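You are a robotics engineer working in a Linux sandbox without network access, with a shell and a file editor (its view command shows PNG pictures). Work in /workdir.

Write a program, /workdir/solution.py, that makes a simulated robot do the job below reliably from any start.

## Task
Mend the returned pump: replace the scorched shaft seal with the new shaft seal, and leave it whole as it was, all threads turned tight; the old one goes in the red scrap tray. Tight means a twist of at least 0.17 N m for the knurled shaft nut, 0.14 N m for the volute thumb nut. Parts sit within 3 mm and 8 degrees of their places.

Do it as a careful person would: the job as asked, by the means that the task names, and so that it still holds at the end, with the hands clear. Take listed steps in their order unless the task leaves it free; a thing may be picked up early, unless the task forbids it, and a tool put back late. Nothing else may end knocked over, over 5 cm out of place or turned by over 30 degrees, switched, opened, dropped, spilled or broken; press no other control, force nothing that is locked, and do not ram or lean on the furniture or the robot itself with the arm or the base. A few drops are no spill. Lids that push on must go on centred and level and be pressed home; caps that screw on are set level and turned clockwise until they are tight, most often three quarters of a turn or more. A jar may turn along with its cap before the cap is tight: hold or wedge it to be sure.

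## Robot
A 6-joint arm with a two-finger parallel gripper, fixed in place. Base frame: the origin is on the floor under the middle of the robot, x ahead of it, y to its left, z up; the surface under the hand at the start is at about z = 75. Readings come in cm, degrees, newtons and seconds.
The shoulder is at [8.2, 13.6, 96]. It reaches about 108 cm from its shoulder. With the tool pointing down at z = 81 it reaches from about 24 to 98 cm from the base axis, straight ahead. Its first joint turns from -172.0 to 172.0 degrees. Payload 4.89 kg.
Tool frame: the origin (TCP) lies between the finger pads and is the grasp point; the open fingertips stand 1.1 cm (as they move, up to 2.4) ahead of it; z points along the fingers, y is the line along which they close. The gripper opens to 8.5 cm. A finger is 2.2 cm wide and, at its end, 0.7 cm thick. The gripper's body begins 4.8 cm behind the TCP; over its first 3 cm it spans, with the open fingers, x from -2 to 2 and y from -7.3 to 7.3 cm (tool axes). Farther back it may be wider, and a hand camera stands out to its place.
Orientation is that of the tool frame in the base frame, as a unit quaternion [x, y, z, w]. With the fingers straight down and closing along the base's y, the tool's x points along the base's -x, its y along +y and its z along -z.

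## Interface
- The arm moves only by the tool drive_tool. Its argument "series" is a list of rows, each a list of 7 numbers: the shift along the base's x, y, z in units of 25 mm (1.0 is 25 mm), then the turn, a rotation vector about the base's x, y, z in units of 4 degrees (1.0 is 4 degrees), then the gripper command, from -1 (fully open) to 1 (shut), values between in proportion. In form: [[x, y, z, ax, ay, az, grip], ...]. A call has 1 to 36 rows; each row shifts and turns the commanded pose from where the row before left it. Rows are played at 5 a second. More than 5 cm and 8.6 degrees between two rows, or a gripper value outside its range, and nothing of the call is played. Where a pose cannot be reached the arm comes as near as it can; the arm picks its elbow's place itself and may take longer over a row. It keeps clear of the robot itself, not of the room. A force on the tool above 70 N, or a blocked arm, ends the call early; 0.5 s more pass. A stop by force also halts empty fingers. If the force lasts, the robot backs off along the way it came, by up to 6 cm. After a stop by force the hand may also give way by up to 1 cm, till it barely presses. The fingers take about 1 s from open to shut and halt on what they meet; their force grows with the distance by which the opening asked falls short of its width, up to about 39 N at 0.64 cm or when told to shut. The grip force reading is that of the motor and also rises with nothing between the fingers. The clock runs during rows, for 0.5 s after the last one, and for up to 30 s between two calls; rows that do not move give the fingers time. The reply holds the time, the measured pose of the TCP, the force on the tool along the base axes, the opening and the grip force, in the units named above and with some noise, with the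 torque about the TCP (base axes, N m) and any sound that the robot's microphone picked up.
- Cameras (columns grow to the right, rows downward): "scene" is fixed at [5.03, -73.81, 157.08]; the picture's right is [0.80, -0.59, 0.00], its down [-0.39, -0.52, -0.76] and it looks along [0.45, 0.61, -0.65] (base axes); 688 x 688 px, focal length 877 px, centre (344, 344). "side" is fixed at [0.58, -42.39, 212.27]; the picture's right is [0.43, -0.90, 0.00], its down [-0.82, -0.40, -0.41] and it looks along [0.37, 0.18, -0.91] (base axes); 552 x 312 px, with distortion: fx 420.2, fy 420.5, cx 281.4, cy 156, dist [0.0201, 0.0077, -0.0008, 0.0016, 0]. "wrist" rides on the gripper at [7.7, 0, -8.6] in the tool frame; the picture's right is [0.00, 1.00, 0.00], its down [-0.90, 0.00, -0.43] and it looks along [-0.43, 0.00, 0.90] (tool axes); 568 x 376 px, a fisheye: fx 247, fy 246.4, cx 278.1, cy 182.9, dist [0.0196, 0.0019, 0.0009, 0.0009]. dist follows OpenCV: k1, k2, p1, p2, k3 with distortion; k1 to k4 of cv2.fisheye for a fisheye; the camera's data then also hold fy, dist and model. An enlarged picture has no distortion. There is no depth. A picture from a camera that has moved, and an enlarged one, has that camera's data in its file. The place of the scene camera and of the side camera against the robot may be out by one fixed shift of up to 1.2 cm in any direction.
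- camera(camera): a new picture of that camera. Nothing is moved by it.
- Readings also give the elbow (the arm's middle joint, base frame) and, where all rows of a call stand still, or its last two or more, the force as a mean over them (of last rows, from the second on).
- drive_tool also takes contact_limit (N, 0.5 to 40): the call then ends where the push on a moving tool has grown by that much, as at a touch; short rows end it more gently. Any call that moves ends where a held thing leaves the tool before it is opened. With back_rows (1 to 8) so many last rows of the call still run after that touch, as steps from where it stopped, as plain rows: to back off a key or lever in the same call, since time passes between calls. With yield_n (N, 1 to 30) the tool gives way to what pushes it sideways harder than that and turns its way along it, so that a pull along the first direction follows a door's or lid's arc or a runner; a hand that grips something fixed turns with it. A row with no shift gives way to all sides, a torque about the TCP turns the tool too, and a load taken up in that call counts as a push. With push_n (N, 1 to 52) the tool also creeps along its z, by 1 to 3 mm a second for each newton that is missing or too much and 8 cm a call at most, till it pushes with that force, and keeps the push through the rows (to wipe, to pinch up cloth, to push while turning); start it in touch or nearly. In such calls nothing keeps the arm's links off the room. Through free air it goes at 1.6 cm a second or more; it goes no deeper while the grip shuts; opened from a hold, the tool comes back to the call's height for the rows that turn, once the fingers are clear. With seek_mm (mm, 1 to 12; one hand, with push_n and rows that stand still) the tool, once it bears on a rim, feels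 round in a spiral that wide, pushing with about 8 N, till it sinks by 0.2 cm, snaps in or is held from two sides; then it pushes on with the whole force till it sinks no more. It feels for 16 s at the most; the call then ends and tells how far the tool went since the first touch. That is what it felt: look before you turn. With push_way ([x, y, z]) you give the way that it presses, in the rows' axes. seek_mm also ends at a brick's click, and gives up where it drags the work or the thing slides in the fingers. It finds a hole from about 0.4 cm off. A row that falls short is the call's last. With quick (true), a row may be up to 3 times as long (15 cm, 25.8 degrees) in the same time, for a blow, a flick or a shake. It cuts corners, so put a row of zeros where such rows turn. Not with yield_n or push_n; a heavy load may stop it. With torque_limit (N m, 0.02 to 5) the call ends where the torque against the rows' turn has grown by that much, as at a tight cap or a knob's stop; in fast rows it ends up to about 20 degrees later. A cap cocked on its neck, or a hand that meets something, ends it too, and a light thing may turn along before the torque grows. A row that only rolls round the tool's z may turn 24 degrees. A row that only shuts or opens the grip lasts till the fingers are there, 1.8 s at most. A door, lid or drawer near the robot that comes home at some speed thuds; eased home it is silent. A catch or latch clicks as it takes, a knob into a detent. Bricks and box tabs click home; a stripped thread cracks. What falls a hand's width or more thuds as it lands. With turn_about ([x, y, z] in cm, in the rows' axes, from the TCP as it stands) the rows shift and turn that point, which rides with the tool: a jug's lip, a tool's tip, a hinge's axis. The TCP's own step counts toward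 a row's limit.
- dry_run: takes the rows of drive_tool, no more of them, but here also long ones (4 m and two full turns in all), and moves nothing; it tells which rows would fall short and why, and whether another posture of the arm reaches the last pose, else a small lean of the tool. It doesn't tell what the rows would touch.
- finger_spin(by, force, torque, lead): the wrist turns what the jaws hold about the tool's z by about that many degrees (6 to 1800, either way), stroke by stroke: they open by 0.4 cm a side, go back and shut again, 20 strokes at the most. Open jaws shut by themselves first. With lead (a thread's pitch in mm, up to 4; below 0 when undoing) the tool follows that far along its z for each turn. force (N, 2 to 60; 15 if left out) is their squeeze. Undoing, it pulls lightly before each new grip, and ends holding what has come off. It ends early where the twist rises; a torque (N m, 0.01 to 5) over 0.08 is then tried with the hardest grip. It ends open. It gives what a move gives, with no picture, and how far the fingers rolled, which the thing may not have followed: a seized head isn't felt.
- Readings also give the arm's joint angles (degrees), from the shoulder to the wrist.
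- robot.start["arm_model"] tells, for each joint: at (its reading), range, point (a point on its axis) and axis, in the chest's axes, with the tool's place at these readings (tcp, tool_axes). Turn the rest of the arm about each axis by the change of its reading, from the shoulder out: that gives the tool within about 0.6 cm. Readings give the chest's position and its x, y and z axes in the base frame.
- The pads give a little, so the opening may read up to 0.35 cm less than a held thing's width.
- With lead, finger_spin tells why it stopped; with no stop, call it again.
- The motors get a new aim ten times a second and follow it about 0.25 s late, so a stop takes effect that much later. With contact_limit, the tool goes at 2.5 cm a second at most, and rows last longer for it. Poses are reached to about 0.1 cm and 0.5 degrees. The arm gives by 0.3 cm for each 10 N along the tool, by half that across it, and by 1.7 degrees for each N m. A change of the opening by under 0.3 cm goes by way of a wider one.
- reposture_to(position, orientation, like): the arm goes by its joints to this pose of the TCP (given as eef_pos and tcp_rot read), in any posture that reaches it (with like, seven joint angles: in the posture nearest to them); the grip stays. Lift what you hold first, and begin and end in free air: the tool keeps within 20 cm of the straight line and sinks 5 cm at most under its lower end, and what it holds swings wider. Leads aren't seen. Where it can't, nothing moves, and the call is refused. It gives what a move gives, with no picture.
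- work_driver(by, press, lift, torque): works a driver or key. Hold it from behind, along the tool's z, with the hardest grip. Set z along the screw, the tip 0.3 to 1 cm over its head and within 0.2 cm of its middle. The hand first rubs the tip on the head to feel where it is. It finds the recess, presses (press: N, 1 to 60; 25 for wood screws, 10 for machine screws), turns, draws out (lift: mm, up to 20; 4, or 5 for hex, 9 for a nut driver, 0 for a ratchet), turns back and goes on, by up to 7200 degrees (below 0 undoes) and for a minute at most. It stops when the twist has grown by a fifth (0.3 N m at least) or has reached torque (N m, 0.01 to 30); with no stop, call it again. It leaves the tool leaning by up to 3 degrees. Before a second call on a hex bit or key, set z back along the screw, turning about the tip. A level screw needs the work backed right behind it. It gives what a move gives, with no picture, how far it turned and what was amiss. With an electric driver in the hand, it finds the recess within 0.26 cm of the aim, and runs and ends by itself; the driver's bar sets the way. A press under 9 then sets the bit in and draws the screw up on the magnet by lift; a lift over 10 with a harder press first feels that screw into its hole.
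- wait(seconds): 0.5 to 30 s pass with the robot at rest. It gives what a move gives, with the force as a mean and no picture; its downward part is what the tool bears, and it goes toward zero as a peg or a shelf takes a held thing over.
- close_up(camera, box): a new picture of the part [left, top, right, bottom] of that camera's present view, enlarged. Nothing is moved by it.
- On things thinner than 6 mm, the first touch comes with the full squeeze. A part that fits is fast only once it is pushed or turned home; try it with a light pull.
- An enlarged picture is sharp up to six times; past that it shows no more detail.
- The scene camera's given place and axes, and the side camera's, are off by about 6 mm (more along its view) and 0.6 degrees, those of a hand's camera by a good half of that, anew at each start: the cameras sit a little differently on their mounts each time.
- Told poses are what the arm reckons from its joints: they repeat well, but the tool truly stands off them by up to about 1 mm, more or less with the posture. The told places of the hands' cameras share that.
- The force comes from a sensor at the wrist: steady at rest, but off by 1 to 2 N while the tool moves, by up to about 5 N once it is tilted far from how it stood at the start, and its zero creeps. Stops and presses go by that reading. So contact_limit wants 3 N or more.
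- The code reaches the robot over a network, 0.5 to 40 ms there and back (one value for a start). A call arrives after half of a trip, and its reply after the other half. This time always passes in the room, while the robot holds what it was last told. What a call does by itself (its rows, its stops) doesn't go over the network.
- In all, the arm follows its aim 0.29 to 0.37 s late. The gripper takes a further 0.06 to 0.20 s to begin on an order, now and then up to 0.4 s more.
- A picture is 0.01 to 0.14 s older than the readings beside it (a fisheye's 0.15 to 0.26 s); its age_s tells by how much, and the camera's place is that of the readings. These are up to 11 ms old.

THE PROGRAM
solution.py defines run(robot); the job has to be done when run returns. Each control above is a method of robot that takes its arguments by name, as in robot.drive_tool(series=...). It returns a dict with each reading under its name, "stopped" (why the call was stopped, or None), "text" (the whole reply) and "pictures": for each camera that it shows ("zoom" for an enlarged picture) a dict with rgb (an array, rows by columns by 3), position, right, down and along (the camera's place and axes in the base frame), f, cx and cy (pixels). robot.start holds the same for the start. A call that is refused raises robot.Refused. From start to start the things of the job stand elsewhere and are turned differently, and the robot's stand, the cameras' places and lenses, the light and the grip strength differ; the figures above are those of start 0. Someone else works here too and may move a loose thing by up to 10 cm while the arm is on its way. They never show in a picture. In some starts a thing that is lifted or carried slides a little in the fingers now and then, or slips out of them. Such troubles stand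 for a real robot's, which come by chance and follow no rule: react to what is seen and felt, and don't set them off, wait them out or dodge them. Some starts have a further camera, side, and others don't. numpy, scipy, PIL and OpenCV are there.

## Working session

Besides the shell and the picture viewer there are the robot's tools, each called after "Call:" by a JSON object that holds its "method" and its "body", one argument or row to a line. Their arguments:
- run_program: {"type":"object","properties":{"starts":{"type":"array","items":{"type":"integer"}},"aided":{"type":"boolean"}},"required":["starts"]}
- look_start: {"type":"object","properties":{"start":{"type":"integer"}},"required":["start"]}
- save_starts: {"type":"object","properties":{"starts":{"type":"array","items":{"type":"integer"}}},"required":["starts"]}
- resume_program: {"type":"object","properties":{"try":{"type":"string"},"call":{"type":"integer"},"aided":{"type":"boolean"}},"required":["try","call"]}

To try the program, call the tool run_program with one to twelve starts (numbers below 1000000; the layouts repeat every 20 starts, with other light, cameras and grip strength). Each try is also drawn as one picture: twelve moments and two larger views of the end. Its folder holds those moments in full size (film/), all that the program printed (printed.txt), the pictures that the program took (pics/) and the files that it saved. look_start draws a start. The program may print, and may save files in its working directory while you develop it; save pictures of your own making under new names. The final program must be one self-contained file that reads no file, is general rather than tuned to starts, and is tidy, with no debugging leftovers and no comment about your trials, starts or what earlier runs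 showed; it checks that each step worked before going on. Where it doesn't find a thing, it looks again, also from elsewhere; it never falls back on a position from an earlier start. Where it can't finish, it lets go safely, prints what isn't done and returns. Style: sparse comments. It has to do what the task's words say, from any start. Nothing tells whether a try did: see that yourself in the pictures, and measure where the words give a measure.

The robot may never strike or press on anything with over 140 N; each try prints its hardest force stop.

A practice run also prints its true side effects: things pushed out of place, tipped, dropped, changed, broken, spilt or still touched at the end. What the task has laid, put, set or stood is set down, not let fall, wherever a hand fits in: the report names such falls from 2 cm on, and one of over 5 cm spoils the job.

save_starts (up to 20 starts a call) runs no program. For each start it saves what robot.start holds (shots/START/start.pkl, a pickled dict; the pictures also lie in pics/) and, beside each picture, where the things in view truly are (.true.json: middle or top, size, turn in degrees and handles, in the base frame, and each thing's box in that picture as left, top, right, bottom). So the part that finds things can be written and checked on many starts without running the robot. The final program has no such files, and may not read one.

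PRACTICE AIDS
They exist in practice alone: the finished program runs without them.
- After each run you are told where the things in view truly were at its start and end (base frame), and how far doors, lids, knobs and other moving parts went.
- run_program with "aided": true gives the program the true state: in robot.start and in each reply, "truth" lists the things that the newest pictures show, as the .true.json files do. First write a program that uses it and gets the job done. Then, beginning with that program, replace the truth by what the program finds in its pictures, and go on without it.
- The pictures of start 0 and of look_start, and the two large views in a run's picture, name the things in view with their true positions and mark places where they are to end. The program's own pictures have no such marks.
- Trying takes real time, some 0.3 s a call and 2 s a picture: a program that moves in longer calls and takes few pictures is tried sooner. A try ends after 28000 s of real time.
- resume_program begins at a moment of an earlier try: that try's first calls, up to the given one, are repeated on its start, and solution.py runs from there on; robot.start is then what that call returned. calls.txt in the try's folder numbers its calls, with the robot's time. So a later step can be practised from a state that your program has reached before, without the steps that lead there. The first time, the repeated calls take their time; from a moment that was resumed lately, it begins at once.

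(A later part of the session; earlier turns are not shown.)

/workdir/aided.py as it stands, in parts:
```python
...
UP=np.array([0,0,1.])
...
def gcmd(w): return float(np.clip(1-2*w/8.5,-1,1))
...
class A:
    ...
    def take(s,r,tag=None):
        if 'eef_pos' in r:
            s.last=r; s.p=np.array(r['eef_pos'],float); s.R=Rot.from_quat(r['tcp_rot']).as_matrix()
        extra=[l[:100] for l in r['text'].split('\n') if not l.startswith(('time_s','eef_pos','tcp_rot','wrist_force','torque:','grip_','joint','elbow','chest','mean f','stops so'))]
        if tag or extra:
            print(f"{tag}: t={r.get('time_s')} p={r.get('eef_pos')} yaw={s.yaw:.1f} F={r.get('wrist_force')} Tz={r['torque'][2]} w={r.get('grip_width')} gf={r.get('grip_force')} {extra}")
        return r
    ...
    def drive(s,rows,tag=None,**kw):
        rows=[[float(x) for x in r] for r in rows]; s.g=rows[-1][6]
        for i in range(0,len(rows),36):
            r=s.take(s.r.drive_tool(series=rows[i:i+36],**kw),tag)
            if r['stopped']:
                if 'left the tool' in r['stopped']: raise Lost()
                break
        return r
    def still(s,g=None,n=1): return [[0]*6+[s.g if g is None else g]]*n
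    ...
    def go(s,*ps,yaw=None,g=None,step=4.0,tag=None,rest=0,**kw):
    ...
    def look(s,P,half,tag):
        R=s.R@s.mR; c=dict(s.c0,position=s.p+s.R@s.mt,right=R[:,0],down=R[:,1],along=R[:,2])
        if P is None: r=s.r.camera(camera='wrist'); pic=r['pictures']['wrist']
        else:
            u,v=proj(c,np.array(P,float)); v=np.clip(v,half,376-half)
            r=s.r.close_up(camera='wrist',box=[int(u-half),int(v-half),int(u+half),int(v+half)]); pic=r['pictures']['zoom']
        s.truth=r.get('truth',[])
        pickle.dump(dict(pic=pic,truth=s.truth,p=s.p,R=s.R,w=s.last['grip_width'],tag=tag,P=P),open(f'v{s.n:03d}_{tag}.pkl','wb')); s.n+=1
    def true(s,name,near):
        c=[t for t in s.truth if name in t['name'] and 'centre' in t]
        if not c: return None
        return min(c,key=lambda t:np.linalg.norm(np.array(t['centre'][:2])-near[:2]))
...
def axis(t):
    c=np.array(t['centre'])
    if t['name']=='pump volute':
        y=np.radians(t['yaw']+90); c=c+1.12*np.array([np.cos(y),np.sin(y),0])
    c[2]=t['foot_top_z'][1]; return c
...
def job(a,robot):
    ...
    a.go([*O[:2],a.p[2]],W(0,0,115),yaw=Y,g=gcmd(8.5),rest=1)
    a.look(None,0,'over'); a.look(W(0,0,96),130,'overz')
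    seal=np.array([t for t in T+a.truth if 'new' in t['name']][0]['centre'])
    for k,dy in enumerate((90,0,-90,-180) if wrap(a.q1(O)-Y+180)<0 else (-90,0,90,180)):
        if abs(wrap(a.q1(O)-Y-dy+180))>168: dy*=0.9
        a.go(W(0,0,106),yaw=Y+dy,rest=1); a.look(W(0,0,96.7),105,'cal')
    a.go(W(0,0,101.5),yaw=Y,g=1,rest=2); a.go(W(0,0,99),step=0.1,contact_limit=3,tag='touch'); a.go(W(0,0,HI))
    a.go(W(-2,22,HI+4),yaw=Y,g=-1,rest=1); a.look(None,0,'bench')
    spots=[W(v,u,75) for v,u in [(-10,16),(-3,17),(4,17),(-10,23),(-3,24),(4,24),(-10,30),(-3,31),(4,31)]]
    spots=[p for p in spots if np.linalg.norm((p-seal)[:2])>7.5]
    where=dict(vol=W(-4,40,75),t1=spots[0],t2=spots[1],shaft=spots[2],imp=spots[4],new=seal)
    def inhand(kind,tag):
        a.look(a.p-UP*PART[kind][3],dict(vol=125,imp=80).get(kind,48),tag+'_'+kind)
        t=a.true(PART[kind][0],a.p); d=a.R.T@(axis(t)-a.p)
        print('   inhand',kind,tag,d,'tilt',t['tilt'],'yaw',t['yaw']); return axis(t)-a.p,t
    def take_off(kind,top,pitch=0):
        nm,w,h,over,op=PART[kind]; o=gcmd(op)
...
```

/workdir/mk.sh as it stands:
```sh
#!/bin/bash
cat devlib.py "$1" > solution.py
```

View /workdir/runs/010_start4/film.png

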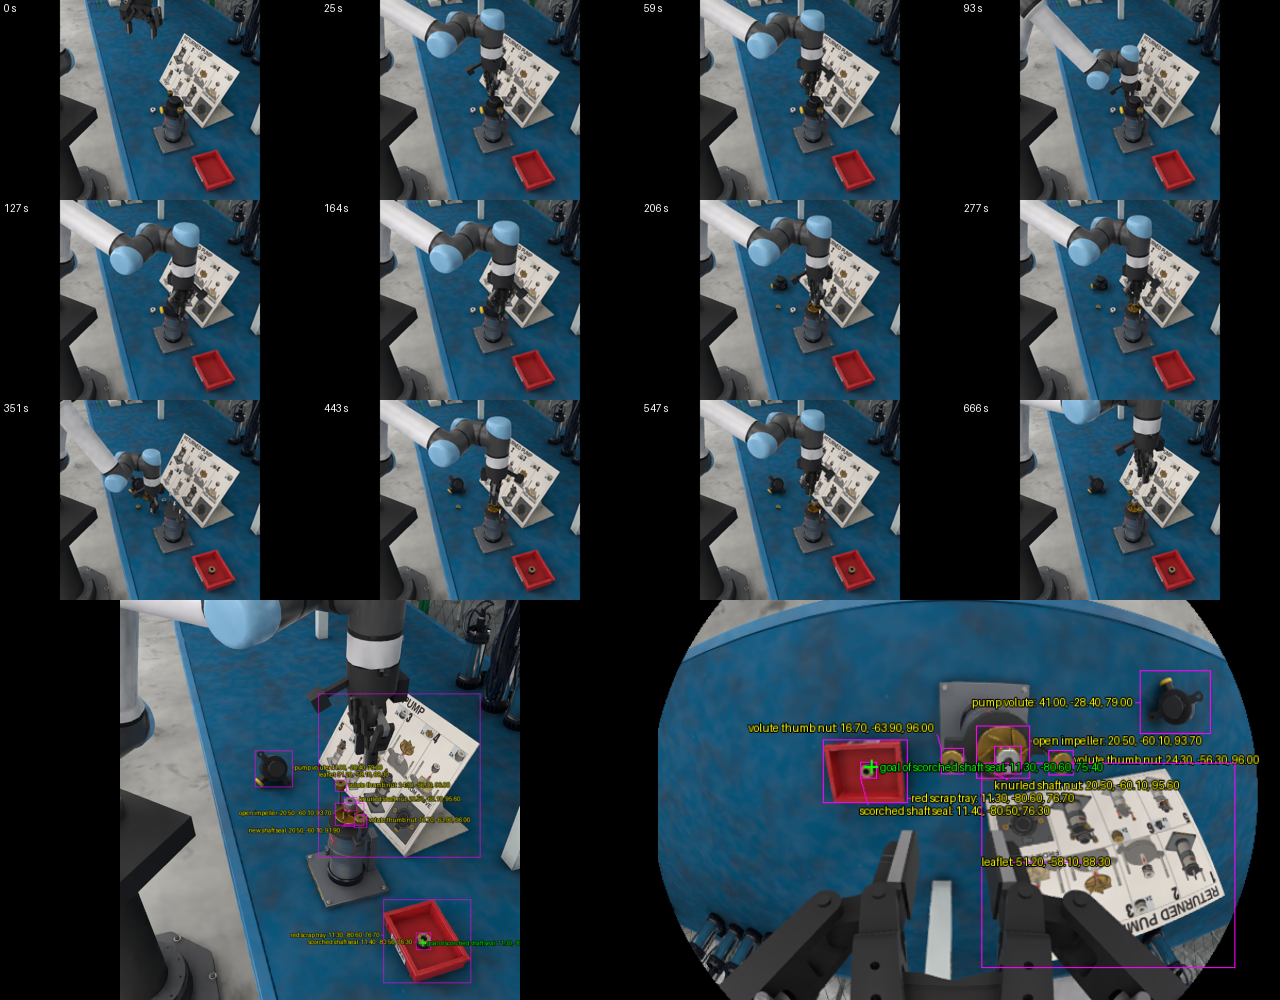

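```bash
cd /workdir; python3 - <<'E'
import pickle,glob
for run in ['010_start4','010_start1']:
  last={}
  for f in sorted(glob.glob(f'runs/{run}/v*.pkl')):
    d=pickle.load(open(f,'rb'))
    if run[-1]=='4':
        t=[t for t in d['truth'] if t['name']=='pump volute']
        k=(t[0]['centre'],t[0]['yaw'],t[0]['tilt']) if t else None
    else: k=[(t['centre'],t['yaw'],t['tilt']) for t in d['truth'] if 'thumb' in t['name']]
    if k!=last and k and int(f.split('/')[-1][1:4])>(14 if run[-1]=='4' else 48): print(f[5:],d['p'],k); last=k
E
grep -A3 -B3 'pick imp' runs/010_start4/printed.txt | cut -c1-200;  grep -A4 'setdown vol' runs/010_start4/printed.txt | cut -c1-200
```

```text
010_start4/v015_seat_vol.pkl [ 20.48 -60.13 102.68] ([19.8, -59.3, 94.1], -135.0, 0)
010_start4/v016_off_vol.pkl [ 20.49 -60.1  104.01] ([19.8, -59.3, 100.4], -135.0, 0)
010_start4/v017_low_vol.pkl [ 45.97 -29.    83.21] ([45.2, -28.2, 79.6], -135.0, 0)
010_start4/v018_parked_vol.pkl [ 45.98 -28.98  87.2 ] ([45.2, -28.2, 78.1], -135.0, 0)
010_start4/v025_low_imp.pkl [ 40.19 -35.99  80.16] ([41.4, -29.0, 79.1], -85.0, 57)
010_start4/v026_parked_imp.pkl [ 40.29 -35.96  82.81] ([41.4, -28.9, 79.0], -79.0, 59)
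010_start4/v039_fit_imp.pkl [ 20.55 -60.06 100.18] ([41.0, -28.4, 79.0], -81.0, 59)
010_start1/v049_fit_vol.pkl [ 24.04 -63.72 104.02] [([28.3, -45.4, 75.8], -114.0, 0), ([34.0, -49.5, 75.8], -105.0, 0)]
010_start1/v053_bench_thumb.pkl [ 28.23 -45.37  82.22] [([34.7, -46.0, 75.9], -112.0, 0), ([34.0, -49.5, 75.8], -105.0, 0)]
010_start1/v054_bench_thumb.pkl [ 34.74 -46.06  82.21] [([36.5, -46.1, 75.8], -110.0, 0), ([34.0, -49.5, 75.8], -105.0, 0)]
010_start1/v056_fit_thumb.pkl [ 27.86 -59.83 100.18] [([27.9, -59.8, 98.2], -111.0, 0), ([34.0, -49.5, 75.8], -105.0, 0)]
010_start1/v057_on_thumb.pkl [ 27.84 -59.83  98.51] [([27.9, -59.8, 96.4], -111.0, 0), ([34.0, -49.5, 75.8], -105.0, 0)]
010_start1/v058_done_thumb.pkl [ 27.88 -59.86 102.24] [([27.9, -59.8, 95.8], 155.0, 0), ([34.0, -49.5, 75.8], -105.0, 0)]
010_start1/v061_fit_thumb.pkl [ 20.24 -67.57 100.27] [([27.9, -59.8, 95.8], 155.0, 0), ([20.3, -67.6, 98.3], -105.0, 0)]
010_start1/v062_on_thumb.pkl [ 20.19 -67.45  98.45] [([27.9, -59.8, 95.8], 155.0, 0), ([20.2, -67.5, 96.4], -105.0, 0)]
010_start1/v063_done_thumb.pkl [ 20.23 -67.51 102.16] [([27.9, -59.8, 95.8], 155.0, 0), ([20.2, -67.5, 95.9], -136.0, 0)]
fit new: t=362.5 p=[20.46, -60.18, 93.64] yaw=134.8 F=[0.2, -1.0, 1.3] Tz=0.0 w=2.6 gf=44.3 ['stopped in row 21: the force on the tool changed by as much as was asked; the commanded pose now lie']
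   inhand new on [0.03 0.09 0.84] tilt 0 yaw 1.0
   done {'name': 'new shaft seal', 'centre': [20.5, -60.1, 91.9], 'size': [2.6, 2.6, 1.8], 'yaw': 1.0, 'tilt': 0, 'foot_top_z': [91.0, 92.8]} want [ 20.5 -60.1  92.8]
pick imp: t=377.0 p=[40.18, -36.06, 78.66] yaw=135.3 F=[-0.7, -0.4, 2.2] Tz=0.0 w=1.88 gf=43.5 []
   inhand imp fit [0.   0.08 1.88] tilt 0 yaw -136.0
fit imp: t=384.3 p=[20.47, -60.09, 98.05] yaw=135.0 F=[0.2, -0.1, -1.0] Tz=0.0 w=1.88 gf=44.0 ['stopped in row 10: the force on the tool changed by as much as was asked; the commanded pose now lie']
   inhand imp on [-0.03  0.02  1.85] tilt 0 yaw -135.0
setdown vol: t=197.5 p=[45.98, -29.01, 81.67] yaw=135.2 F=[-0.8, -0.6, 1.1] Tz=0.02 w=4.4 gf=42.5 ['stopped in row 9: the force on the tool changed by as much as was asked; the commanded pose now lies
down shaft: t=207.2 p=[20.48, -60.06, 97.47] yaw=134.7 F=[-0.4, -0.4, 0.4] Tz=0.01 w=3.52 gf=0.2 []
pull5: t=258.8 p=[20.47, -60.09, 98.05] yaw=-104.1 F=[-4.4, -3.5, 0.2] Tz=0.02 w=2.4 gf=43.9 ['stopped in row 3: the force on the tool changed by as much as was asked; the commanded pose now lies']
pull6: t=268.7 p=[20.54, -60.09, 98.57] yaw=-103.8 F=[-1.7, -2.4, 0.2] Tz=0.0 w=2.4 gf=43.7 ['stopped in row 3: the force on the tool changed by as much as was asked; the commanded pose now lies']
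pull7: t=278.8 p=[20.54, -60.05, 98.61] yaw=-104.0 F=[-2.7, -2.5, 0.1] Tz=0.0 w=2.33 gf=43.8 ['stopped in row 3: the force on the tool changed by as much as was asked; the commanded pose now lies']
```

```bash
cd /workdir; python3 - <<'E'
s=open('aided.py').read()
i=s.index("    spots=[W(v,u,75)")
s=s[:i]+'''
    p=seal.copy(); a.truth=a.truth or T
    def tr():
        a.truth=a.last.get('truth',a.truth); return a.true('new shaft',a.p)
    home=[W(-8,20,75.9),W(-4,28,75.9)]
    log=[]
    for k in range(12):
        a.go([*p[:2],a.p[2]],[*p[:2],82.5],yaw=Y,g=gcmd(3.8),rest=1)
        for j in range(4):
            if k<2 or j: a.look([*p[:2],76.8],60,'bench_new')
            t=tr()
            if t is None: a.look(None,0,'wide'); t=a.true('new shaft',a.p)
            q=np.array(t['centre'])
            if np.linalg.norm((q-p)[:2])<0.3: break
            print('MOVED',k,q-p); p=q; a.go([*p[:2],82.5],rest=1)
        a.go([*p[:2],77.65],step=2); a.drive(a.still(1)+a.still(1))
        h=home[k%2]; offs=[]
        for w in ([*p[:2],102],W(0,3,102),W(0,3,100),[*h[:2],102],[*h[:2],79]):
            t0=a.last['time_s']; p0=a.p
            try: a.go(w)
            except Lost:
                print('LOST in carry',k,'leg',len(offs),'from',p0,'t0',t0,offs); raise
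            t=tr(); offs.append(np.r_[a.R.T@(axis(t)-a.p),t['tilt']] if t else np.full(4,np.nan))
        offs=np.array(offs); d=offs-[0,0,.85,0]
        if np.nanmax(np.abs(d[:,:3]))>0.22 or np.nanmax(d[:,3])>2: print('SLIDE',k,offs.round(2).tolist()); a.look(a.p-UP*.85,48,'slid_new')
        elif k==0: a.look(a.p-UP*.85,48,'low_new')
        a.quiet=True
        a.go([*h[:2],77.2],step=0.3,contact_limit=4); a.drive(a.still(gcmd(3.8))); a.go([*h[:2],95]); p=h
    print('all carries done')
'''
s=s.replace("if tag or extra:","if tag or (extra and 'force on the tool' not in extra[0]):")
open('solution.py','w').write(s)
E
```

```text
(no output)
```

Call:
{"method": "run_program", "body": {
  "starts": [20,42,64,86,107,129,150,171,195,216,239,262],
  "aided": true
}}

```text
start 20: the program ran to its end; ended at 238 s after 151 calls; force stops 0; side effects: none; picture: runs/011_start20/film.png
truly, at the start (base frame, cm): new shaft seal middle [47.2, -5.1, 75.9], turned -42.0 degrees; pump volute middle [45.9, -23.0, 94.1], turned -90.0 degrees; knurled shaft nut middle [47.0, -23.0, 95.4], turned -90.0 degrees; volute thumb nut middle [47.0, -17.6, 95.8], turned -90.0 degrees; volute thumb nut middle [47.0, -28.4, 95.8], turned -90.0 degrees; red scrap tray top [55.0, -44.0, 75.4], turned -90.0 degrees
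truly, at the end (base frame, cm): new shaft seal middle [43.0, 4.9, 75.9], turned -40.0 degrees; pump volute middle [45.9, -23.0, 94.1], turned -90.0 degrees; knurled shaft nut middle [47.0, -23.0, 95.4], turned -90.0 degrees; volute thumb nut middle [47.0, -17.6, 95.8], turned -90.0 degrees; volute thumb nut middle [47.0, -28.4, 95.8], turned -90.0 degrees; red scrap tray top [55.0, -44.0, 75.4], turned -90.0 degrees; leaflet middle [71.4, -6.4, 88.3], turned -95.0 degrees
touch: t=17.9 p=[47.1, -23.05, 99.57] yaw=179.8 F=[0.0, -0.3, 0.0] Tz=0.02 w=0.0 gf=28.8 ['stopped in row 22: the force on the tool changed by as much as was asked; the commanded pose now lie']
all carries done

start 42: the program ran to its end; ended at 75 s after 53 calls; force stops 0; side effects: none; picture: runs/011_start42/film.png
truly, at the start (base frame, cm): new shaft seal middle [43.8, -53.0, 75.9], turned -94.0 degrees; pump volute middle [26.8, -59.3, 94.1], turned -135.0 degrees; volute thumb nut middle [31.4, -56.3, 95.8], turned -135.0 degrees; volute thumb nut middle [23.7, -63.9, 95.8], turned -135.0 degrees; red scrap tray top [18.4, -80.6, 75.4], turned -135.0 degrees
truly, at the end (base frame, cm): new shaft seal middle [35.5, -48.7, 75.9], turned -44.0 degrees; pump volute middle [26.8, -59.3, 94.1], turned -135.0 degrees; knurled shaft nut middle [27.6, -60.1, 95.4], turned -135.0 degrees; volute thumb nut middle [31.4, -56.3, 95.8], turned -135.0 degrees; volute thumb nut middle [23.7, -63.9, 95.8], turned -135.0 degrees; red scrap tray top [18.4, -80.6, 75.4], turned -135.0 degrees; leaflet middle [59.5, -64.2, 88.3], turned -148.0 degrees
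touch: t=18.3 p=[27.53, -60.09, 99.59] yaw=135.3 F=[0.1, -0.3, 0.8] Tz=0.01 w=0.0 gf=33.1 ['stopped in row 22: the force on the tool changed by as much as was asked; the commanded pose now lie']
None: t=69.8 p=[36.07, -40.28, 102.0] yaw=135.0 F=[-0.7, 0.1, 0.2] Tz=-0.01 w=0.0 gf=27.7 ['heard: thud']
None: t=70.5 p=[36.08, -40.31, 101.95] yaw=135.0 F=[0.0, 0.0, -0.2] Tz=-0.01 w=0.0 gf=28.6 ['stopped in row 1: the held thing left the tool; the commanded pose is now the measured one']
LOST in carry 2 leg 4 from [ 36.07 -40.28 102.  ] t0 69.8 [array([-0.13,  0.  ,  0.86,  0.  ]), array([-0.18,  0.05,  0.85,  0.  ]), array([-0.15,  0.03,  0.91,  0.  ]), array([-5.56, -6.24, 25.23,  0.  ])]
LOST time_s: 70.5
eef_pos: [36.08, -40.31, 101.95]
tcp_rot: [0.383, 0.924, -0.001, 0.001]
wrist_force: [0.0, 0.0, -0.2]
torque: [-0.03, 0.0, -0.01]
grip_width: 0.0
grip_force: 28.6
joint angles: [-68.7, 1.7, 0.0, 106.7, 108.5, 90.1, -23.6]
elbow: [7.09, -0.9, 138.51]
joints allow a turn about the tool's z of: [190.0, -150.0]
chest position: [0.01, -0.03, 96.01]
chest axes: [[1.0, 0.0, -0.0001], [0.0, 1.0, 0.0001], [0.0001, -0.0001, 1.0]]
stopped in row 1: the held thing left the tool; the commanded pose is now the measured one
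[('new shaft seal', [35.5, -48.7, 75.9], 0), ('pump volute', [26.8, -59.3, 94.1], 0), ('knurled shaft nut', [27.6, -60.1, 95.4], 0), ('volute thumb nut', [31.4, -56.3, 95.8], 0), ('volute thumb nut', [23.7, -63.9, 95.8], 0), ('leaflet', [59.5, -64.2, 88.3], 0)]
[('new shaft seal', [35.5, -48.7, 75.9], 0), ('pump volute', [26.8, -59.3, 94.1], 0), ('knurled shaft nut', [27.6, -60.1, 95.4], 0), ('volute thumb nut', [31.4, -56.3, 95.8], 0), ('volute thumb nut', [23.7, -63.9, 95.8], 0), ('leaflet', [59.5, -64.2, 88.3], 0)]

start 64: the program ran to its end; ended at 240 s after 155 calls; force stops 0; side effects: none; picture: runs/011_start64/film.png
truly, at the start (base frame, cm): new shaft seal middle [31.1, -44.4, 75.9], turned 1.0 degrees; pump volute middle [19.7, -59.3, 94.1], turned -135.0 degrees; volute thumb nut middle [24.3, -56.3, 95.8], turned -135.0 degrees; volute thumb nut middle [16.7, -63.9, 95.8], turned -135.0 degrees; red scrap tray top [11.3, -80.6, 75.4], turned -135.0 degrees
truly, at the end (base frame, cm): new shaft seal middle [37.4, -37.5, 75.9], turned -43.0 degrees; pump volute middle [19.7, -59.3, 94.1], turned -135.0 degrees; knurled shaft nut middle [20.5, -60.1, 95.4], turned -135.0 degrees; volute thumb nut middle [24.3, -56.3, 95.8], turned -135.0 degrees; volute thumb nut middle [16.7, -63.9, 95.8], turned -135.0 degrees; red scrap tray top [11.3, -80.6, 75.4], turned -135.0 degrees; leaflet middle [51.2, -58.1, 88.3], turned -125.0 degrees
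touch: t=17.8 p=[20.5, -60.05, 99.56] yaw=135.2 F=[-0.4, 0.2, 1.1] Tz=0.02 w=0.0 gf=29.4 ['stopped in row 22: the force on the tool changed by as much as was asked; the commanded pose now lie']
MOVED 2 [ 4.33 -3.93  0.2 ]
MOVED 2 [ 1.1 -0.5 -0.2]
all carries done

start 86: the program ran to its end; ended at 248 s after 160 calls; force stops 0; side effects: none; picture: runs/011_start86/film.png
truly, at the start (base frame, cm): new shaft seal middle [33.6, -40.0, 75.9], turned -139.0 degrees; pump volute middle [19.7, -52.2, 94.1], turned -135.0 degrees; volute thumb nut middle [24.3, -49.2, 95.8], turned -135.0 degrees; volute thumb nut middle [16.7, -56.9, 95.8], turned -135.0 degrees; red scrap tray top [11.3, -73.5, 75.4], turned -135.0 degrees; red scrap tray middle [11.3, -73.5, 76.7], turned -135.0 degrees
truly, at the end (base frame, cm): new shaft seal middle [32.3, -42.5, 75.9], turned -124.0 degrees; pump volute middle [19.7, -52.2, 94.1], turned -135.0 degrees; volute thumb nut middle [24.3, -49.2, 95.8], turned -135.0 degrees; volute thumb nut middle [16.7, -56.9, 95.8], turned -135.0 degrees; red scrap tray top [11.3, -73.5, 75.4], turned -135.0 degrees; leaflet middle [46.3, -51.9, 88.3], turned -130.0 degrees
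touch: t=18.7 p=[20.52, -53.06, 99.58] yaw=135.0 F=[-0.9, -0.8, 0.9] Tz=-0.01 w=0.0 gf=24.8 ['stopped in row 23: the force on the tool changed by as much as was asked; the commanded pose now lie']
SLIDE 4 [[-0.19, 0.02, 0.91, 0.0], [-0.13, -0.05, 0.88, 0.0], [-0.14, -0.01, 0.91, 0.0], [-0.23, -0.05, 0.85, 0.0], [-0.17, -0.03, 0.81, 0.0]]
SLIDE 5 [[-0.16, 0.02, 0.84, 0.0], [-0.15, -0.04, 0.94, 0.0], [-0.23, 0.0, 0.9, 0.0], [-0.15, 0.0, 0.89, 0.0], [-0.22, 0.01, 0.86, 0.0]]
SLIDE 6 [[-0.23, -0.06, 0.79, 1.0], [-0.26, -0.05, 0.83, 0.0], [-0.28, -0.02, 0.76, 0.0], [-0.21, 0.06, 0.79, 1.0], [-0.21, -0.01, 0.85, 0.0]]
SLIDE 7 [[-0.22, -0.05, 0.9, 0.0], [-0.21, 0.02, 0.94, 0.0], [-0.18, -0.01, 0.88, 0.0], [-0.24, 0.04, 0.96, 0.0], [-0.21, -0.01, 0.9, 0.0]]
SLIDE 8 [[-0.26, 0.01, 0.76, 1.0], [-0.32, 0.01, 0.86, 1.0], [-0.23, -0.01, 0.79, 1.0], [-0.27, -0.03, 0.77, 1.0], [-0.3, 0.01, 0.8, 1.0]]
SLIDE 9 [[-0.35, -0.07, 0.85, 0.0], [-0.34, -0.07, 0.89, 0.0], [-0.35, -0.03, 0.85, 0.0], [-0.27, -0.03, 0.9, 0.0], [-0.32, -0.0, 0.88, 0.0]]
MOVED 10 [ 0.23 -0.28  0.  ]
SLIDE 11 [[-8.84, -4.1, 25.24, 0.0], [-0.78, 12.91, 25.13, 0.0], [-0.83, 12.8, 23.24, 0.0], [-4.92, -12.07, 25.24, 0.0], [-4.88, -12.1, 2.21, 0.0]]
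all carries done

start 107: the program ran to its end; ended at 170 s after 107 calls; force stops 0; side effects: none; picture: runs/011_start107/film.png
truly, at the start (base frame, cm): new shaft seal middle [38.5, -51.1, 75.9], turned -54.0 degrees; pump volute middle [23.2, -62.8, 94.1], turned -135.0 degrees; volute thumb nut middle [27.9, -59.8, 95.8], turned -135.0 degrees; volute thumb nut middle [20.2, -67.5, 95.8], turned -135.0 degrees; red scrap tray top [14.8, -84.1, 75.4], turned -135.0 degrees
truly, at the end (base frame, cm): new shaft seal middle [31.0, -53.4, 75.9], turned -42.0 degrees; pump volute middle [23.2, -62.8, 94.1], turned -135.0 degrees; knurled shaft nut middle [24.0, -63.6, 95.4], turned -135.0 degrees; volute thumb nut middle [27.9, -59.8, 95.8], turned -135.0 degrees; volute thumb nut middle [20.2, -67.5, 95.8], turned -135.0 degrees; red scrap tray top [14.8, -84.1, 75.4], turned -135.0 degrees; leaflet middle [49.5, -71.8, 88.3], turned -136.0 degrees
touch: t=18.6 p=[24.03, -63.63, 99.64] yaw=134.7 F=[0.2, -0.2, 0.4] Tz=0.02 w=0.0 gf=29.0 ['stopped in row 22: the force on the tool changed by as much as was asked; the commanded pose now lie']
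None: t=165.5 p=[40.83, -41.28, 101.99] yaw=135.1 F=[-0.1, -0.3, 0.4] Tz=0.01 w=0.0 gf=32.8 ['heard: thud', 'stopped in row 7: the held thing left the tool; the commanded pose is now the measured one']
LOST in carry 7 leg 3 from [ 26.16 -61.52  99.98] t0 163.2 [array([-0.05,  0.03,  0.86,  0.  ]), array([-0.04,  0.08,  0.9 ,  0.  ]), array([-0.01,  0.04,  0.88,  0.  ])]
LOST time_s: 165.5
eef_pos: [40.83, -41.28, 101.99]
tcp_rot: [0.382, 0.924, -0.002, 0.001]
wrist_force: [-0.1, -0.3, 0.4]
torque: [0.05, 0.01, 0.01]
grip_width: 0.0
grip_force: 32.8
joint angles: [-64.2, 6.7, 0.0, 101.2, 108.1, 90.1, -19.2]
elbow: [8.78, -4.21, 138.18]
joints allow a turn about the tool's z of: [190.0, -150.0]
chest position: [0.02, -0.01, 96.0]
chest axes: [[1.0, 0.0001, 0.0], [-0.0001, 1.0, 0.0], [0.0, 0.0, 1.0]]
heard: thud
stopped in row 7: the held thing left the tool; the commanded pose is now the measured one
[('new shaft seal', [31.0, -53.4, 75.9], 180), ('pump volute', [23.2, -62.8, 94.1], 0), ('knurled shaft nut', [24.0, -63.6, 95.4], 0), ('volute thumb nut', [27.9, -59.8, 95.8], 0), ('volute thumb nut', [20.2, -67.5, 95.8], 0), ('leaflet', [49.5, -71.8, 88.3], 0)]
[('new shaft seal', [31.0, -53.4, 75.9], 180), ('pump volute', [23.2, -62.8, 94.1], 0), ('knurled shaft nut', [24.0, -63.6, 95.4], 0), ('volute thumb nut', [27.9, -59.8, 95.8], 0), ('volute thumb nut', [20.2, -67.5, 95.8], 0), ('leaflet', [49.5, -71.8, 88.3], 0)]

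start 129: the program ran to its end; ended at 243 s after 156 calls; force stops 0; side effects: none; picture: runs/011_start129/film.png
truly, at the start (base frame, cm): new shaft seal middle [33.5, -56.8, 75.9], turned 22.0 degrees; pump volute middle [16.2, -62.8, 94.1], turned -135.0 degrees; volute thumb nut middle [20.8, -59.8, 95.8], turned -135.0 degrees; volute thumb nut middle [13.2, -67.5, 95.8], turned -135.0 degrees; red scrap tray top [7.8, -84.1, 75.4], turned -135.0 degrees
truly, at the end (base frame, cm): new shaft seal middle [34.1, -41.0, 75.9], turned 13.0 degrees; pump volute middle [16.2, -62.8, 94.1], turned -135.0 degrees; volute thumb nut middle [20.8, -59.8, 95.8], turned -135.0 degrees; volute thumb nut middle [13.2, -67.5, 95.8], turned -135.0 degrees; red scrap tray top [7.8, -84.1, 75.4], turned -135.0 degrees; leaflet middle [45.3, -70.8, 88.3], turned -133.0 degrees
touch: t=18.8 p=[16.93, -63.63, 99.55] yaw=135.0 F=[-0.1, 0.3, 0.9] Tz=0.02 w=0.0 gf=28.7 ['stopped in row 22: the force on the tool changed by as much as was asked; the commanded pose now lie']
SLIDE 7 [[-0.21, 0.04, 0.79, 0.0], [-0.2, 0.03, 0.79, 0.0], [-0.24, 0.07, 0.84, 0.0], [-0.24, 0.01, 0.86, 0.0], [-0.22, 0.04, 0.77, 0.0]]
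SLIDE 8 [[-0.23, 0.03, 0.73, 1.0], [-0.3, 0.04, 0.78, 1.0], [-0.22, 0.08, 0.75, 1.0], [-0.17, 0.04, 0.77, 1.0], [-0.22, 0.04, 0.8, 1.0]]
SLIDE 9 [[-0.27, 0.01, 0.78, 0.0], [-0.23, 0.04, 0.83, 0.0], [-0.25, 0.01, 0.78, 0.0], [-0.29, 0.05, 0.86, 0.0], [-0.3, 0.03, 0.8, 0.0]]
MOVED 10 [ 0.23 -0.28  0.  ]
all carries done

start 150: the program ran to its end; ended at 232 s after 157 calls; force stops 0; side effects: none; picture: runs/011_start150/film.png
truly, at the start (base frame, cm): new shaft seal middle [35.9, -46.6, 75.9], turned 160.0 degrees; pump volute middle [23.2, -55.8, 94.1], turned -135.0 degrees; volute thumb nut middle [27.8, -52.8, 95.8], turned -135.0 degrees; volute thumb nut middle [20.2, -60.4, 95.8], turned -135.0 degrees; red scrap tray top [14.8, -77.1, 75.4], turned -135.0 degrees
truly, at the end (base frame, cm): new shaft seal middle [41.1, -34.2, 75.9], turned 161.0 degrees; pump volute middle [23.2, -55.8, 94.1], turned -135.0 degrees; knurled shaft nut middle [24.0, -56.6, 95.4], turned -135.0 degrees; volute thumb nut middle [27.8, -52.8, 95.8], turned -135.0 degrees; volute thumb nut middle [20.2, -60.4, 95.8], turned -135.0 degrees; red scrap tray top [14.8, -77.1, 75.4], turned -135.0 degrees; leaflet middle [50.2, -60.3, 88.3], turned -119.0 degrees
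touch: t=18.2 p=[24.06, -56.63, 99.6] yaw=134.6 F=[-0.7, -0.1, -0.2] Tz=0.01 w=0.0 gf=23.9 ['stopped in row 22: the force on the tool changed by as much as was asked; the commanded pose now lie']
SLIDE 2 [[-0.19, -0.02, 0.88, 0.0], [-0.28, -0.01, 0.91, 0.0], [-0.25, -0.01, 0.86, 0.0], [-0.24, -0.04, 0.88, 0.0], [-0.2, -0.01, 0.93, 0.0]]
SLIDE 4 [[-0.19, -0.04, 0.87, 0.0], [-0.22, -0.01, 0.81, 0.0], [-0.22, -0.02, 0.92, 0.0], [-0.15, -0.02, 0.81, 0.0], [-0.14, 0.01, 0.89, 0.0]]
SLIDE 6 [[-0.22, -0.02, 0.92, 0.0], [-0.24, -0.06, 0.91, 0.0], [-0.22, -0.02, 0.92, 0.0], [-0.28, 0.02, 0.84, 0.0], [-0.26, -0.04, 0.86, 0.0]]
SLIDE 7 [[-0.25, -0.01, 1.0, 0.0], [-0.19, -0.03, 0.95, 0.0], [-0.22, -0.06, 0.93, 0.0], [-0.19, 0.02, 1.01, 0.0], [-0.24, 0.03, 0.97, 0.0]]
SLIDE 10 [[-0.16, 0.03, 0.76, 0.0], [-0.22, 0.02, 0.8, 0.0], [-0.22, -0.01, 0.84, 0.0], [-0.2, -0.06, 0.75, 0.0], [-0.24, 0.0, 0.78, 0.0]]
SLIDE 11 [[-0.27, -0.0, 0.87, 0.0], [-0.28, -0.02, 0.9, 0.0], [-0.2, 0.03, 0.87, 0.0], [-0.25, -0.03, 0.83, 0.0], [-0.16, 0.02, 0.9, 0.0]]
all carries done

start 171: the program ran to its end; ended at 235 s after 151 calls; force stops 0; side effects: none; picture: runs/011_start171/film.png
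truly, at the start (base frame, cm): new shaft seal middle [37.5, -48.8, 75.9], turned -178.0 degrees; pump volute middle [23.2, -55.8, 94.1], turned -135.0 degrees; knurled shaft nut middle [24.0, -56.6, 95.4], turned -135.0 degrees; volute thumb nut middle [27.9, -52.8, 95.8], turned -135.0 degrees; volute thumb nut middle [20.2, -60.4, 95.8], turned -135.0 degrees; red scrap tray top [14.8, -77.1, 75.4], turned -135.0 degrees
truly, at the end (base frame, cm): new shaft seal middle [40.9, -33.8, 75.9], turned -177.0 degrees; pump volute middle [23.2, -55.8, 94.1], turned -135.0 degrees; knurled shaft nut middle [24.0, -56.6, 95.4], turned -135.0 degrees; volute thumb nut middle [27.9, -52.8, 95.8], turned -135.0 degrees; volute thumb nut middle [20.2, -60.4, 95.8], turned -135.0 degrees; red scrap tray top [14.8, -77.1, 75.4], turned -135.0 degrees; leaflet middle [56.1, -57.1, 88.3], turned -139.0 degrees
touch: t=18.2 p=[24.06, -56.53, 99.63] yaw=135.1 F=[-0.5, 0.1, 0.7] Tz=0.01 w=0.0 gf=25.7 ['stopped in row 21: the force on the tool changed by as much as was asked; the commanded pose now lie']
all carries done

start 195: the program ran to its end; ended at 250 s after 156 calls; force stops 0; side effects: none; picture: runs/011_start195/film.png
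truly, at the start (base frame, cm): new shaft seal middle [31.9, -51.1, 75.9], turned -73.0 degrees; pump volute middle [16.1, -55.8, 94.1], turned -135.0 degrees; volute thumb nut middle [20.8, -52.8, 95.8], turned -135.0 degrees; volute thumb nut middle [13.1, -60.4, 95.8], turned -135.0 degrees; red scrap tray top [7.8, -77.1, 75.4], turned -135.0 degrees
truly, at the end (base frame, cm): new shaft seal middle [34.0, -34.0, 75.9], turned -76.0 degrees; pump volute middle [16.1, -55.8, 94.1], turned -135.0 degrees; volute thumb nut middle [20.8, -52.8, 95.8], turned -135.0 degrees; volute thumb nut middle [13.1, -60.4, 95.8], turned -135.0 degrees; red scrap tray top [7.8, -77.1, 75.4], turned -135.0 degrees; leaflet middle [49.1, -62.8, 88.3], turned -129.0 degrees
touch: t=18.9 p=[16.97, -56.63, 99.61] yaw=134.7 F=[0.1, 0.2, 1.0] Tz=0.01 w=0.0 gf=26.2 ['stopped in row 22: the force on the tool changed by as much as was asked; the commanded pose now lie']
SLIDE 6 [[-0.28, -0.02, 0.85, 0.0], [-0.2, -0.02, 0.81, 0.0], [-0.3, -0.03, 0.86, 0.0], [-0.3, 0.02, 0.89, 0.0], [-0.21, -0.04, 0.84, 0.0]]
SLIDE 7 [[-0.34, -0.04, 0.74, 0.0], [-0.28, -0.04, 0.82, 0.0], [-0.33, -0.04, 0.81, 0.0], [-0.3, -0.06, 0.77, 0.0], [-0.31, -0.04, 0.82, 0.0]]
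SLIDE 8 [[-0.35, -0.01, 0.82, 0.0], [-0.33, -0.04, 0.86, 0.0], [-0.4, 0.01, 0.84, 0.0], [-0.4, 0.01, 0.85, 0.0], [-0.32, -0.05, 0.84, 0.0]]
MOVED 9 [ 0.16 -0.3   0.  ]
all carries done

start 216: the program ran to its end; ended at 245 s after 151 calls; force stops 0; side effects: none; picture: runs/011_start216/film.png
truly, at the start (base frame, cm): new shaft seal middle [41.3, -39.6, 75.9], turned 89.0 degrees; pump volute middle [23.2, -55.8, 94.1], turned -135.0 degrees; volute thumb nut middle [27.9, -52.8, 95.8], turned -135.0 degrees; volute thumb nut middle [20.2, -60.4, 95.8], turned -135.0 degrees; red scrap tray top [14.8, -77.1, 75.4], turned -135.0 degrees
truly, at the end (base frame, cm): new shaft seal middle [41.1, -34.2, 75.9], turned 89.0 degrees; pump volute middle [23.2, -55.8, 94.1], turned -135.0 degrees; knurled shaft nut middle [24.0, -56.6, 95.4], turned -135.0 degrees; volute thumb nut middle [27.9, -52.8, 95.8], turned -135.0 degrees; volute thumb nut middle [20.2, -60.4, 95.8], turned -135.0 degrees; red scrap tray top [14.8, -77.1, 75.4], turned -135.0 degrees; leaflet middle [55.4, -65.3, 88.3], turned -127.0 degrees
touch: t=18.5 p=[24.1, -56.59, 99.67] yaw=134.8 F=[0.1, -1.0, 0.9] Tz=0.02 w=0.0 gf=33.3 ['stopped in row 23: the force on the tool changed by as much as was asked; the commanded pose now lie']
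all carries done

start 239: the program ran to its end; ended at 38 s after 29 calls; force stops 0; side effects: none; picture: runs/011_start239/film.png
truly, at the start (base frame, cm): new shaft seal middle [46.3, -45.8, 75.9], turned -42.0 degrees; pump volute middle [33.8, -59.3, 94.1], turned -135.0 degrees; volute thumb nut middle [38.5, -56.3, 95.8], turned -135.0 degrees; volute thumb nut middle [30.8, -63.9, 95.8], turned -135.0 degrees; red scrap tray top [24.2, -70.4, 75.4], turned -22.0 degrees
truly, at the end (base frame, cm): new shaft seal middle [40.7, -47.0, 75.9], turned -23.0 degrees; pump volute middle [33.8, -59.3, 94.1], turned -135.0 degrees; knurled shaft nut middle [34.6, -60.1, 95.4], turned -135.0 degrees; volute thumb nut middle [38.5, -56.3, 95.8], turned -135.0 degrees; volute thumb nut middle [30.8, -63.9, 95.8], turned -135.0 degrees; red scrap tray top [24.2, -70.4, 75.4], turned -22.0 degrees; leaflet middle [60.8, -70.0, 88.3], turned -140.0 degrees; red scrap tray middle [24.2, -70.4, 76.7], turned -22.0 degrees
touch: t=18.2 p=[34.56, -60.08, 99.61] yaw=135.1 F=[0.3, 0.1, 0.9] Tz=0.03 w=0.0 gf=27.2 ['stopped in row 21: the force on the tool changed by as much as was asked; the commanded pose now lie']
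None: t=32.9 p=[43.14, -40.3, 102.0] yaw=134.8 F=[-0.1, 0.2, 0.0] Tz=0.0 w=0.0 gf=27.7 ['heard: thud']
None: t=33.6 p=[43.16, -40.29, 102.0] yaw=134.8 F=[0.2, 0.7, -0.7] Tz=-0.01 w=0.0 gf=27.9 ['stopped in row 1: the held thing left the tool; the commanded pose is now the measured one']
LOST in carry 0 leg 4 from [ 43.14 -40.3  102.  ] t0 32.9 [array([-0.03, -0.  ,  0.81,  0.  ]), array([0.08, 0.02, 0.84, 0.  ]), array([ 0.02, -0.01,  0.86,  0.  ]), array([-3.08, -6.43, 25.2 ,  0.  ])]
LOST time_s: 33.6
eef_pos: [43.16, -40.29, 102.0]
tcp_rot: [0.384, 0.923, 0.0, -0.001]
wrist_force: [0.2, 0.7, -0.7]
torque: [-0.12, 0.0, -0.01]
grip_width: 0.0
grip_force: 27.9
joint angles: [-61.5, 7.8, 0.0, 99.8, 107.6, 90.0, -16.4]
elbow: [9.4, -4.8, 138.1]
joints allow a turn about the tool's z of: [190.0, -150.0]
chest position: [0.02, 0.0, 96.01]
chest axes: [[1.0, 0.0, -0.0001], [0.0, 1.0, 0.0001], [0.0001, -0.0001, 1.0]]
stopped in row 1: the held thing left the tool; the commanded pose is now the measured one
[('new shaft seal', [40.7, -47.0, 75.9], 0), ('pump volute', [33.8, -59.3, 94.1], 0), ('knurled shaft nut', [34.6, -60.1, 95.4], 0), ('volute thumb nut', [38.5, -56.3, 95.8], 0), ('volute thumb nut', [30.8, -63.9, 95.8], 0), ('leaflet', [60.8, -70.0, 88.3], 0), ('red scrap tray', [24.2, -70.4, 76.7], 0)]
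[('new shaft seal', [40.7, -47.0, 75.9], 0), ('pump volute', [33.8, -59.3, 94.1], 0), ('knurled shaft nut', [34.6, -60.1, 95.4], 0), ('volute thumb nut', [38.5, -56.3, 95.8], 0), ('volute thumb nut', [30.8, -63.9, 95.8], 0), ('leaflet', [60.8, -70.0, 88.3], 0), ('red scrap tray', [24.2, -70.4, 76.7], 0)]

start 262: the program ran to its end; ended at 247 s after 151 calls; force stops 0; side effects: none; picture: runs/011_start262/film.png
truly, at the start (base frame, cm): new shaft seal middle [43.8, -53.0, 75.9], turned -94.0 degrees; pump volute middle [26.8, -59.3, 94.1], turned -135.0 degrees; knurled shaft nut middle [27.6, -60.1, 95.4], turned -135.0 degrees; volute thumb nut middle [31.4, -56.3, 95.8], turned -135.0 degrees; volute thumb nut middle [23.8, -63.9, 95.8], turned -135.0 degrees; red scrap tray top [18.4, -80.6, 75.4], turned -135.0 degrees
truly, at the end (base frame, cm): new shaft seal middle [44.6, -37.5, 75.9], turned -95.0 degrees; pump volute middle [26.8, -59.3, 94.1], turned -135.0 degrees; volute thumb nut middle [31.4, -56.3, 95.8], turned -135.0 degrees; volute thumb nut middle [23.8, -63.9, 95.8], turned -135.0 degrees; red scrap tray top [18.4, -80.6, 75.4], turned -135.0 degrees; leaflet middle [59.5, -64.2, 88.3], turned -148.0 degrees
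touch: t=19.4 p=[27.63, -60.12, 99.62] yaw=135.0 F=[0.1, 0.2, 0.5] Tz=0.02 w=0.0 gf=23.4 ['stopped in row 22: the force on the tool changed by as much as was asked; the commanded pose now lie']
all carries done
```

```bash
cd /workdir; cat > vw.py <<'E'
import sys,cv2,numpy as np,pickle
def sheet(ims,n,sz,out='t.png',labels=None):
    o=[]
    for i,im in enumerate(ims):
        h,w=im.shape[:2]; k=sz/max(h,w); im=cv2.resize(np.ascontiguousarray(im),(int(w*k),int(h*k)),interpolation=cv2.INTER_AREA if k<1 else cv2.INTER_CUBIC)
        if im.ndim==2: im=np.dstack([im]*3)
        if labels: cv2.putText(im,labels[i],(3,12),0,0.4,(255,255,0),1)
        o.append(im)
    H=max(i.shape[0] for i in o)
    o=[np.pad(i,((0,H-i.shape[0]),(0,sz-i.shape[1]),(0,0))) for i in o]
    while len(o)%n: o.append(np.zeros_like(o[0]))
    cv2.imwrite(out,np.vstack([np.hstack(o[i:i+n]) for i in range(0,len(o),n)])[:,:,::-1])
if __name__=='__main__':
    fs=sys.argv[3:]
    sheet([pickle.load(open(f,'rb'))['pic']['rgb'] for f in fs],int(sys.argv[1]),int(sys.argv[2]),labels=[f.replace('runs/','').replace('start','')[:-4] for f in fs])
E
python3 vw.py 6 300 runs/011_start{42,107}/v00[0-5]*.pkl runs/011_start{64,86,129,150,195,239}/v003*.pkl runs/011_start{64,86,129,150,195,239}/v006*.pkl
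```

```text
(no output)
```

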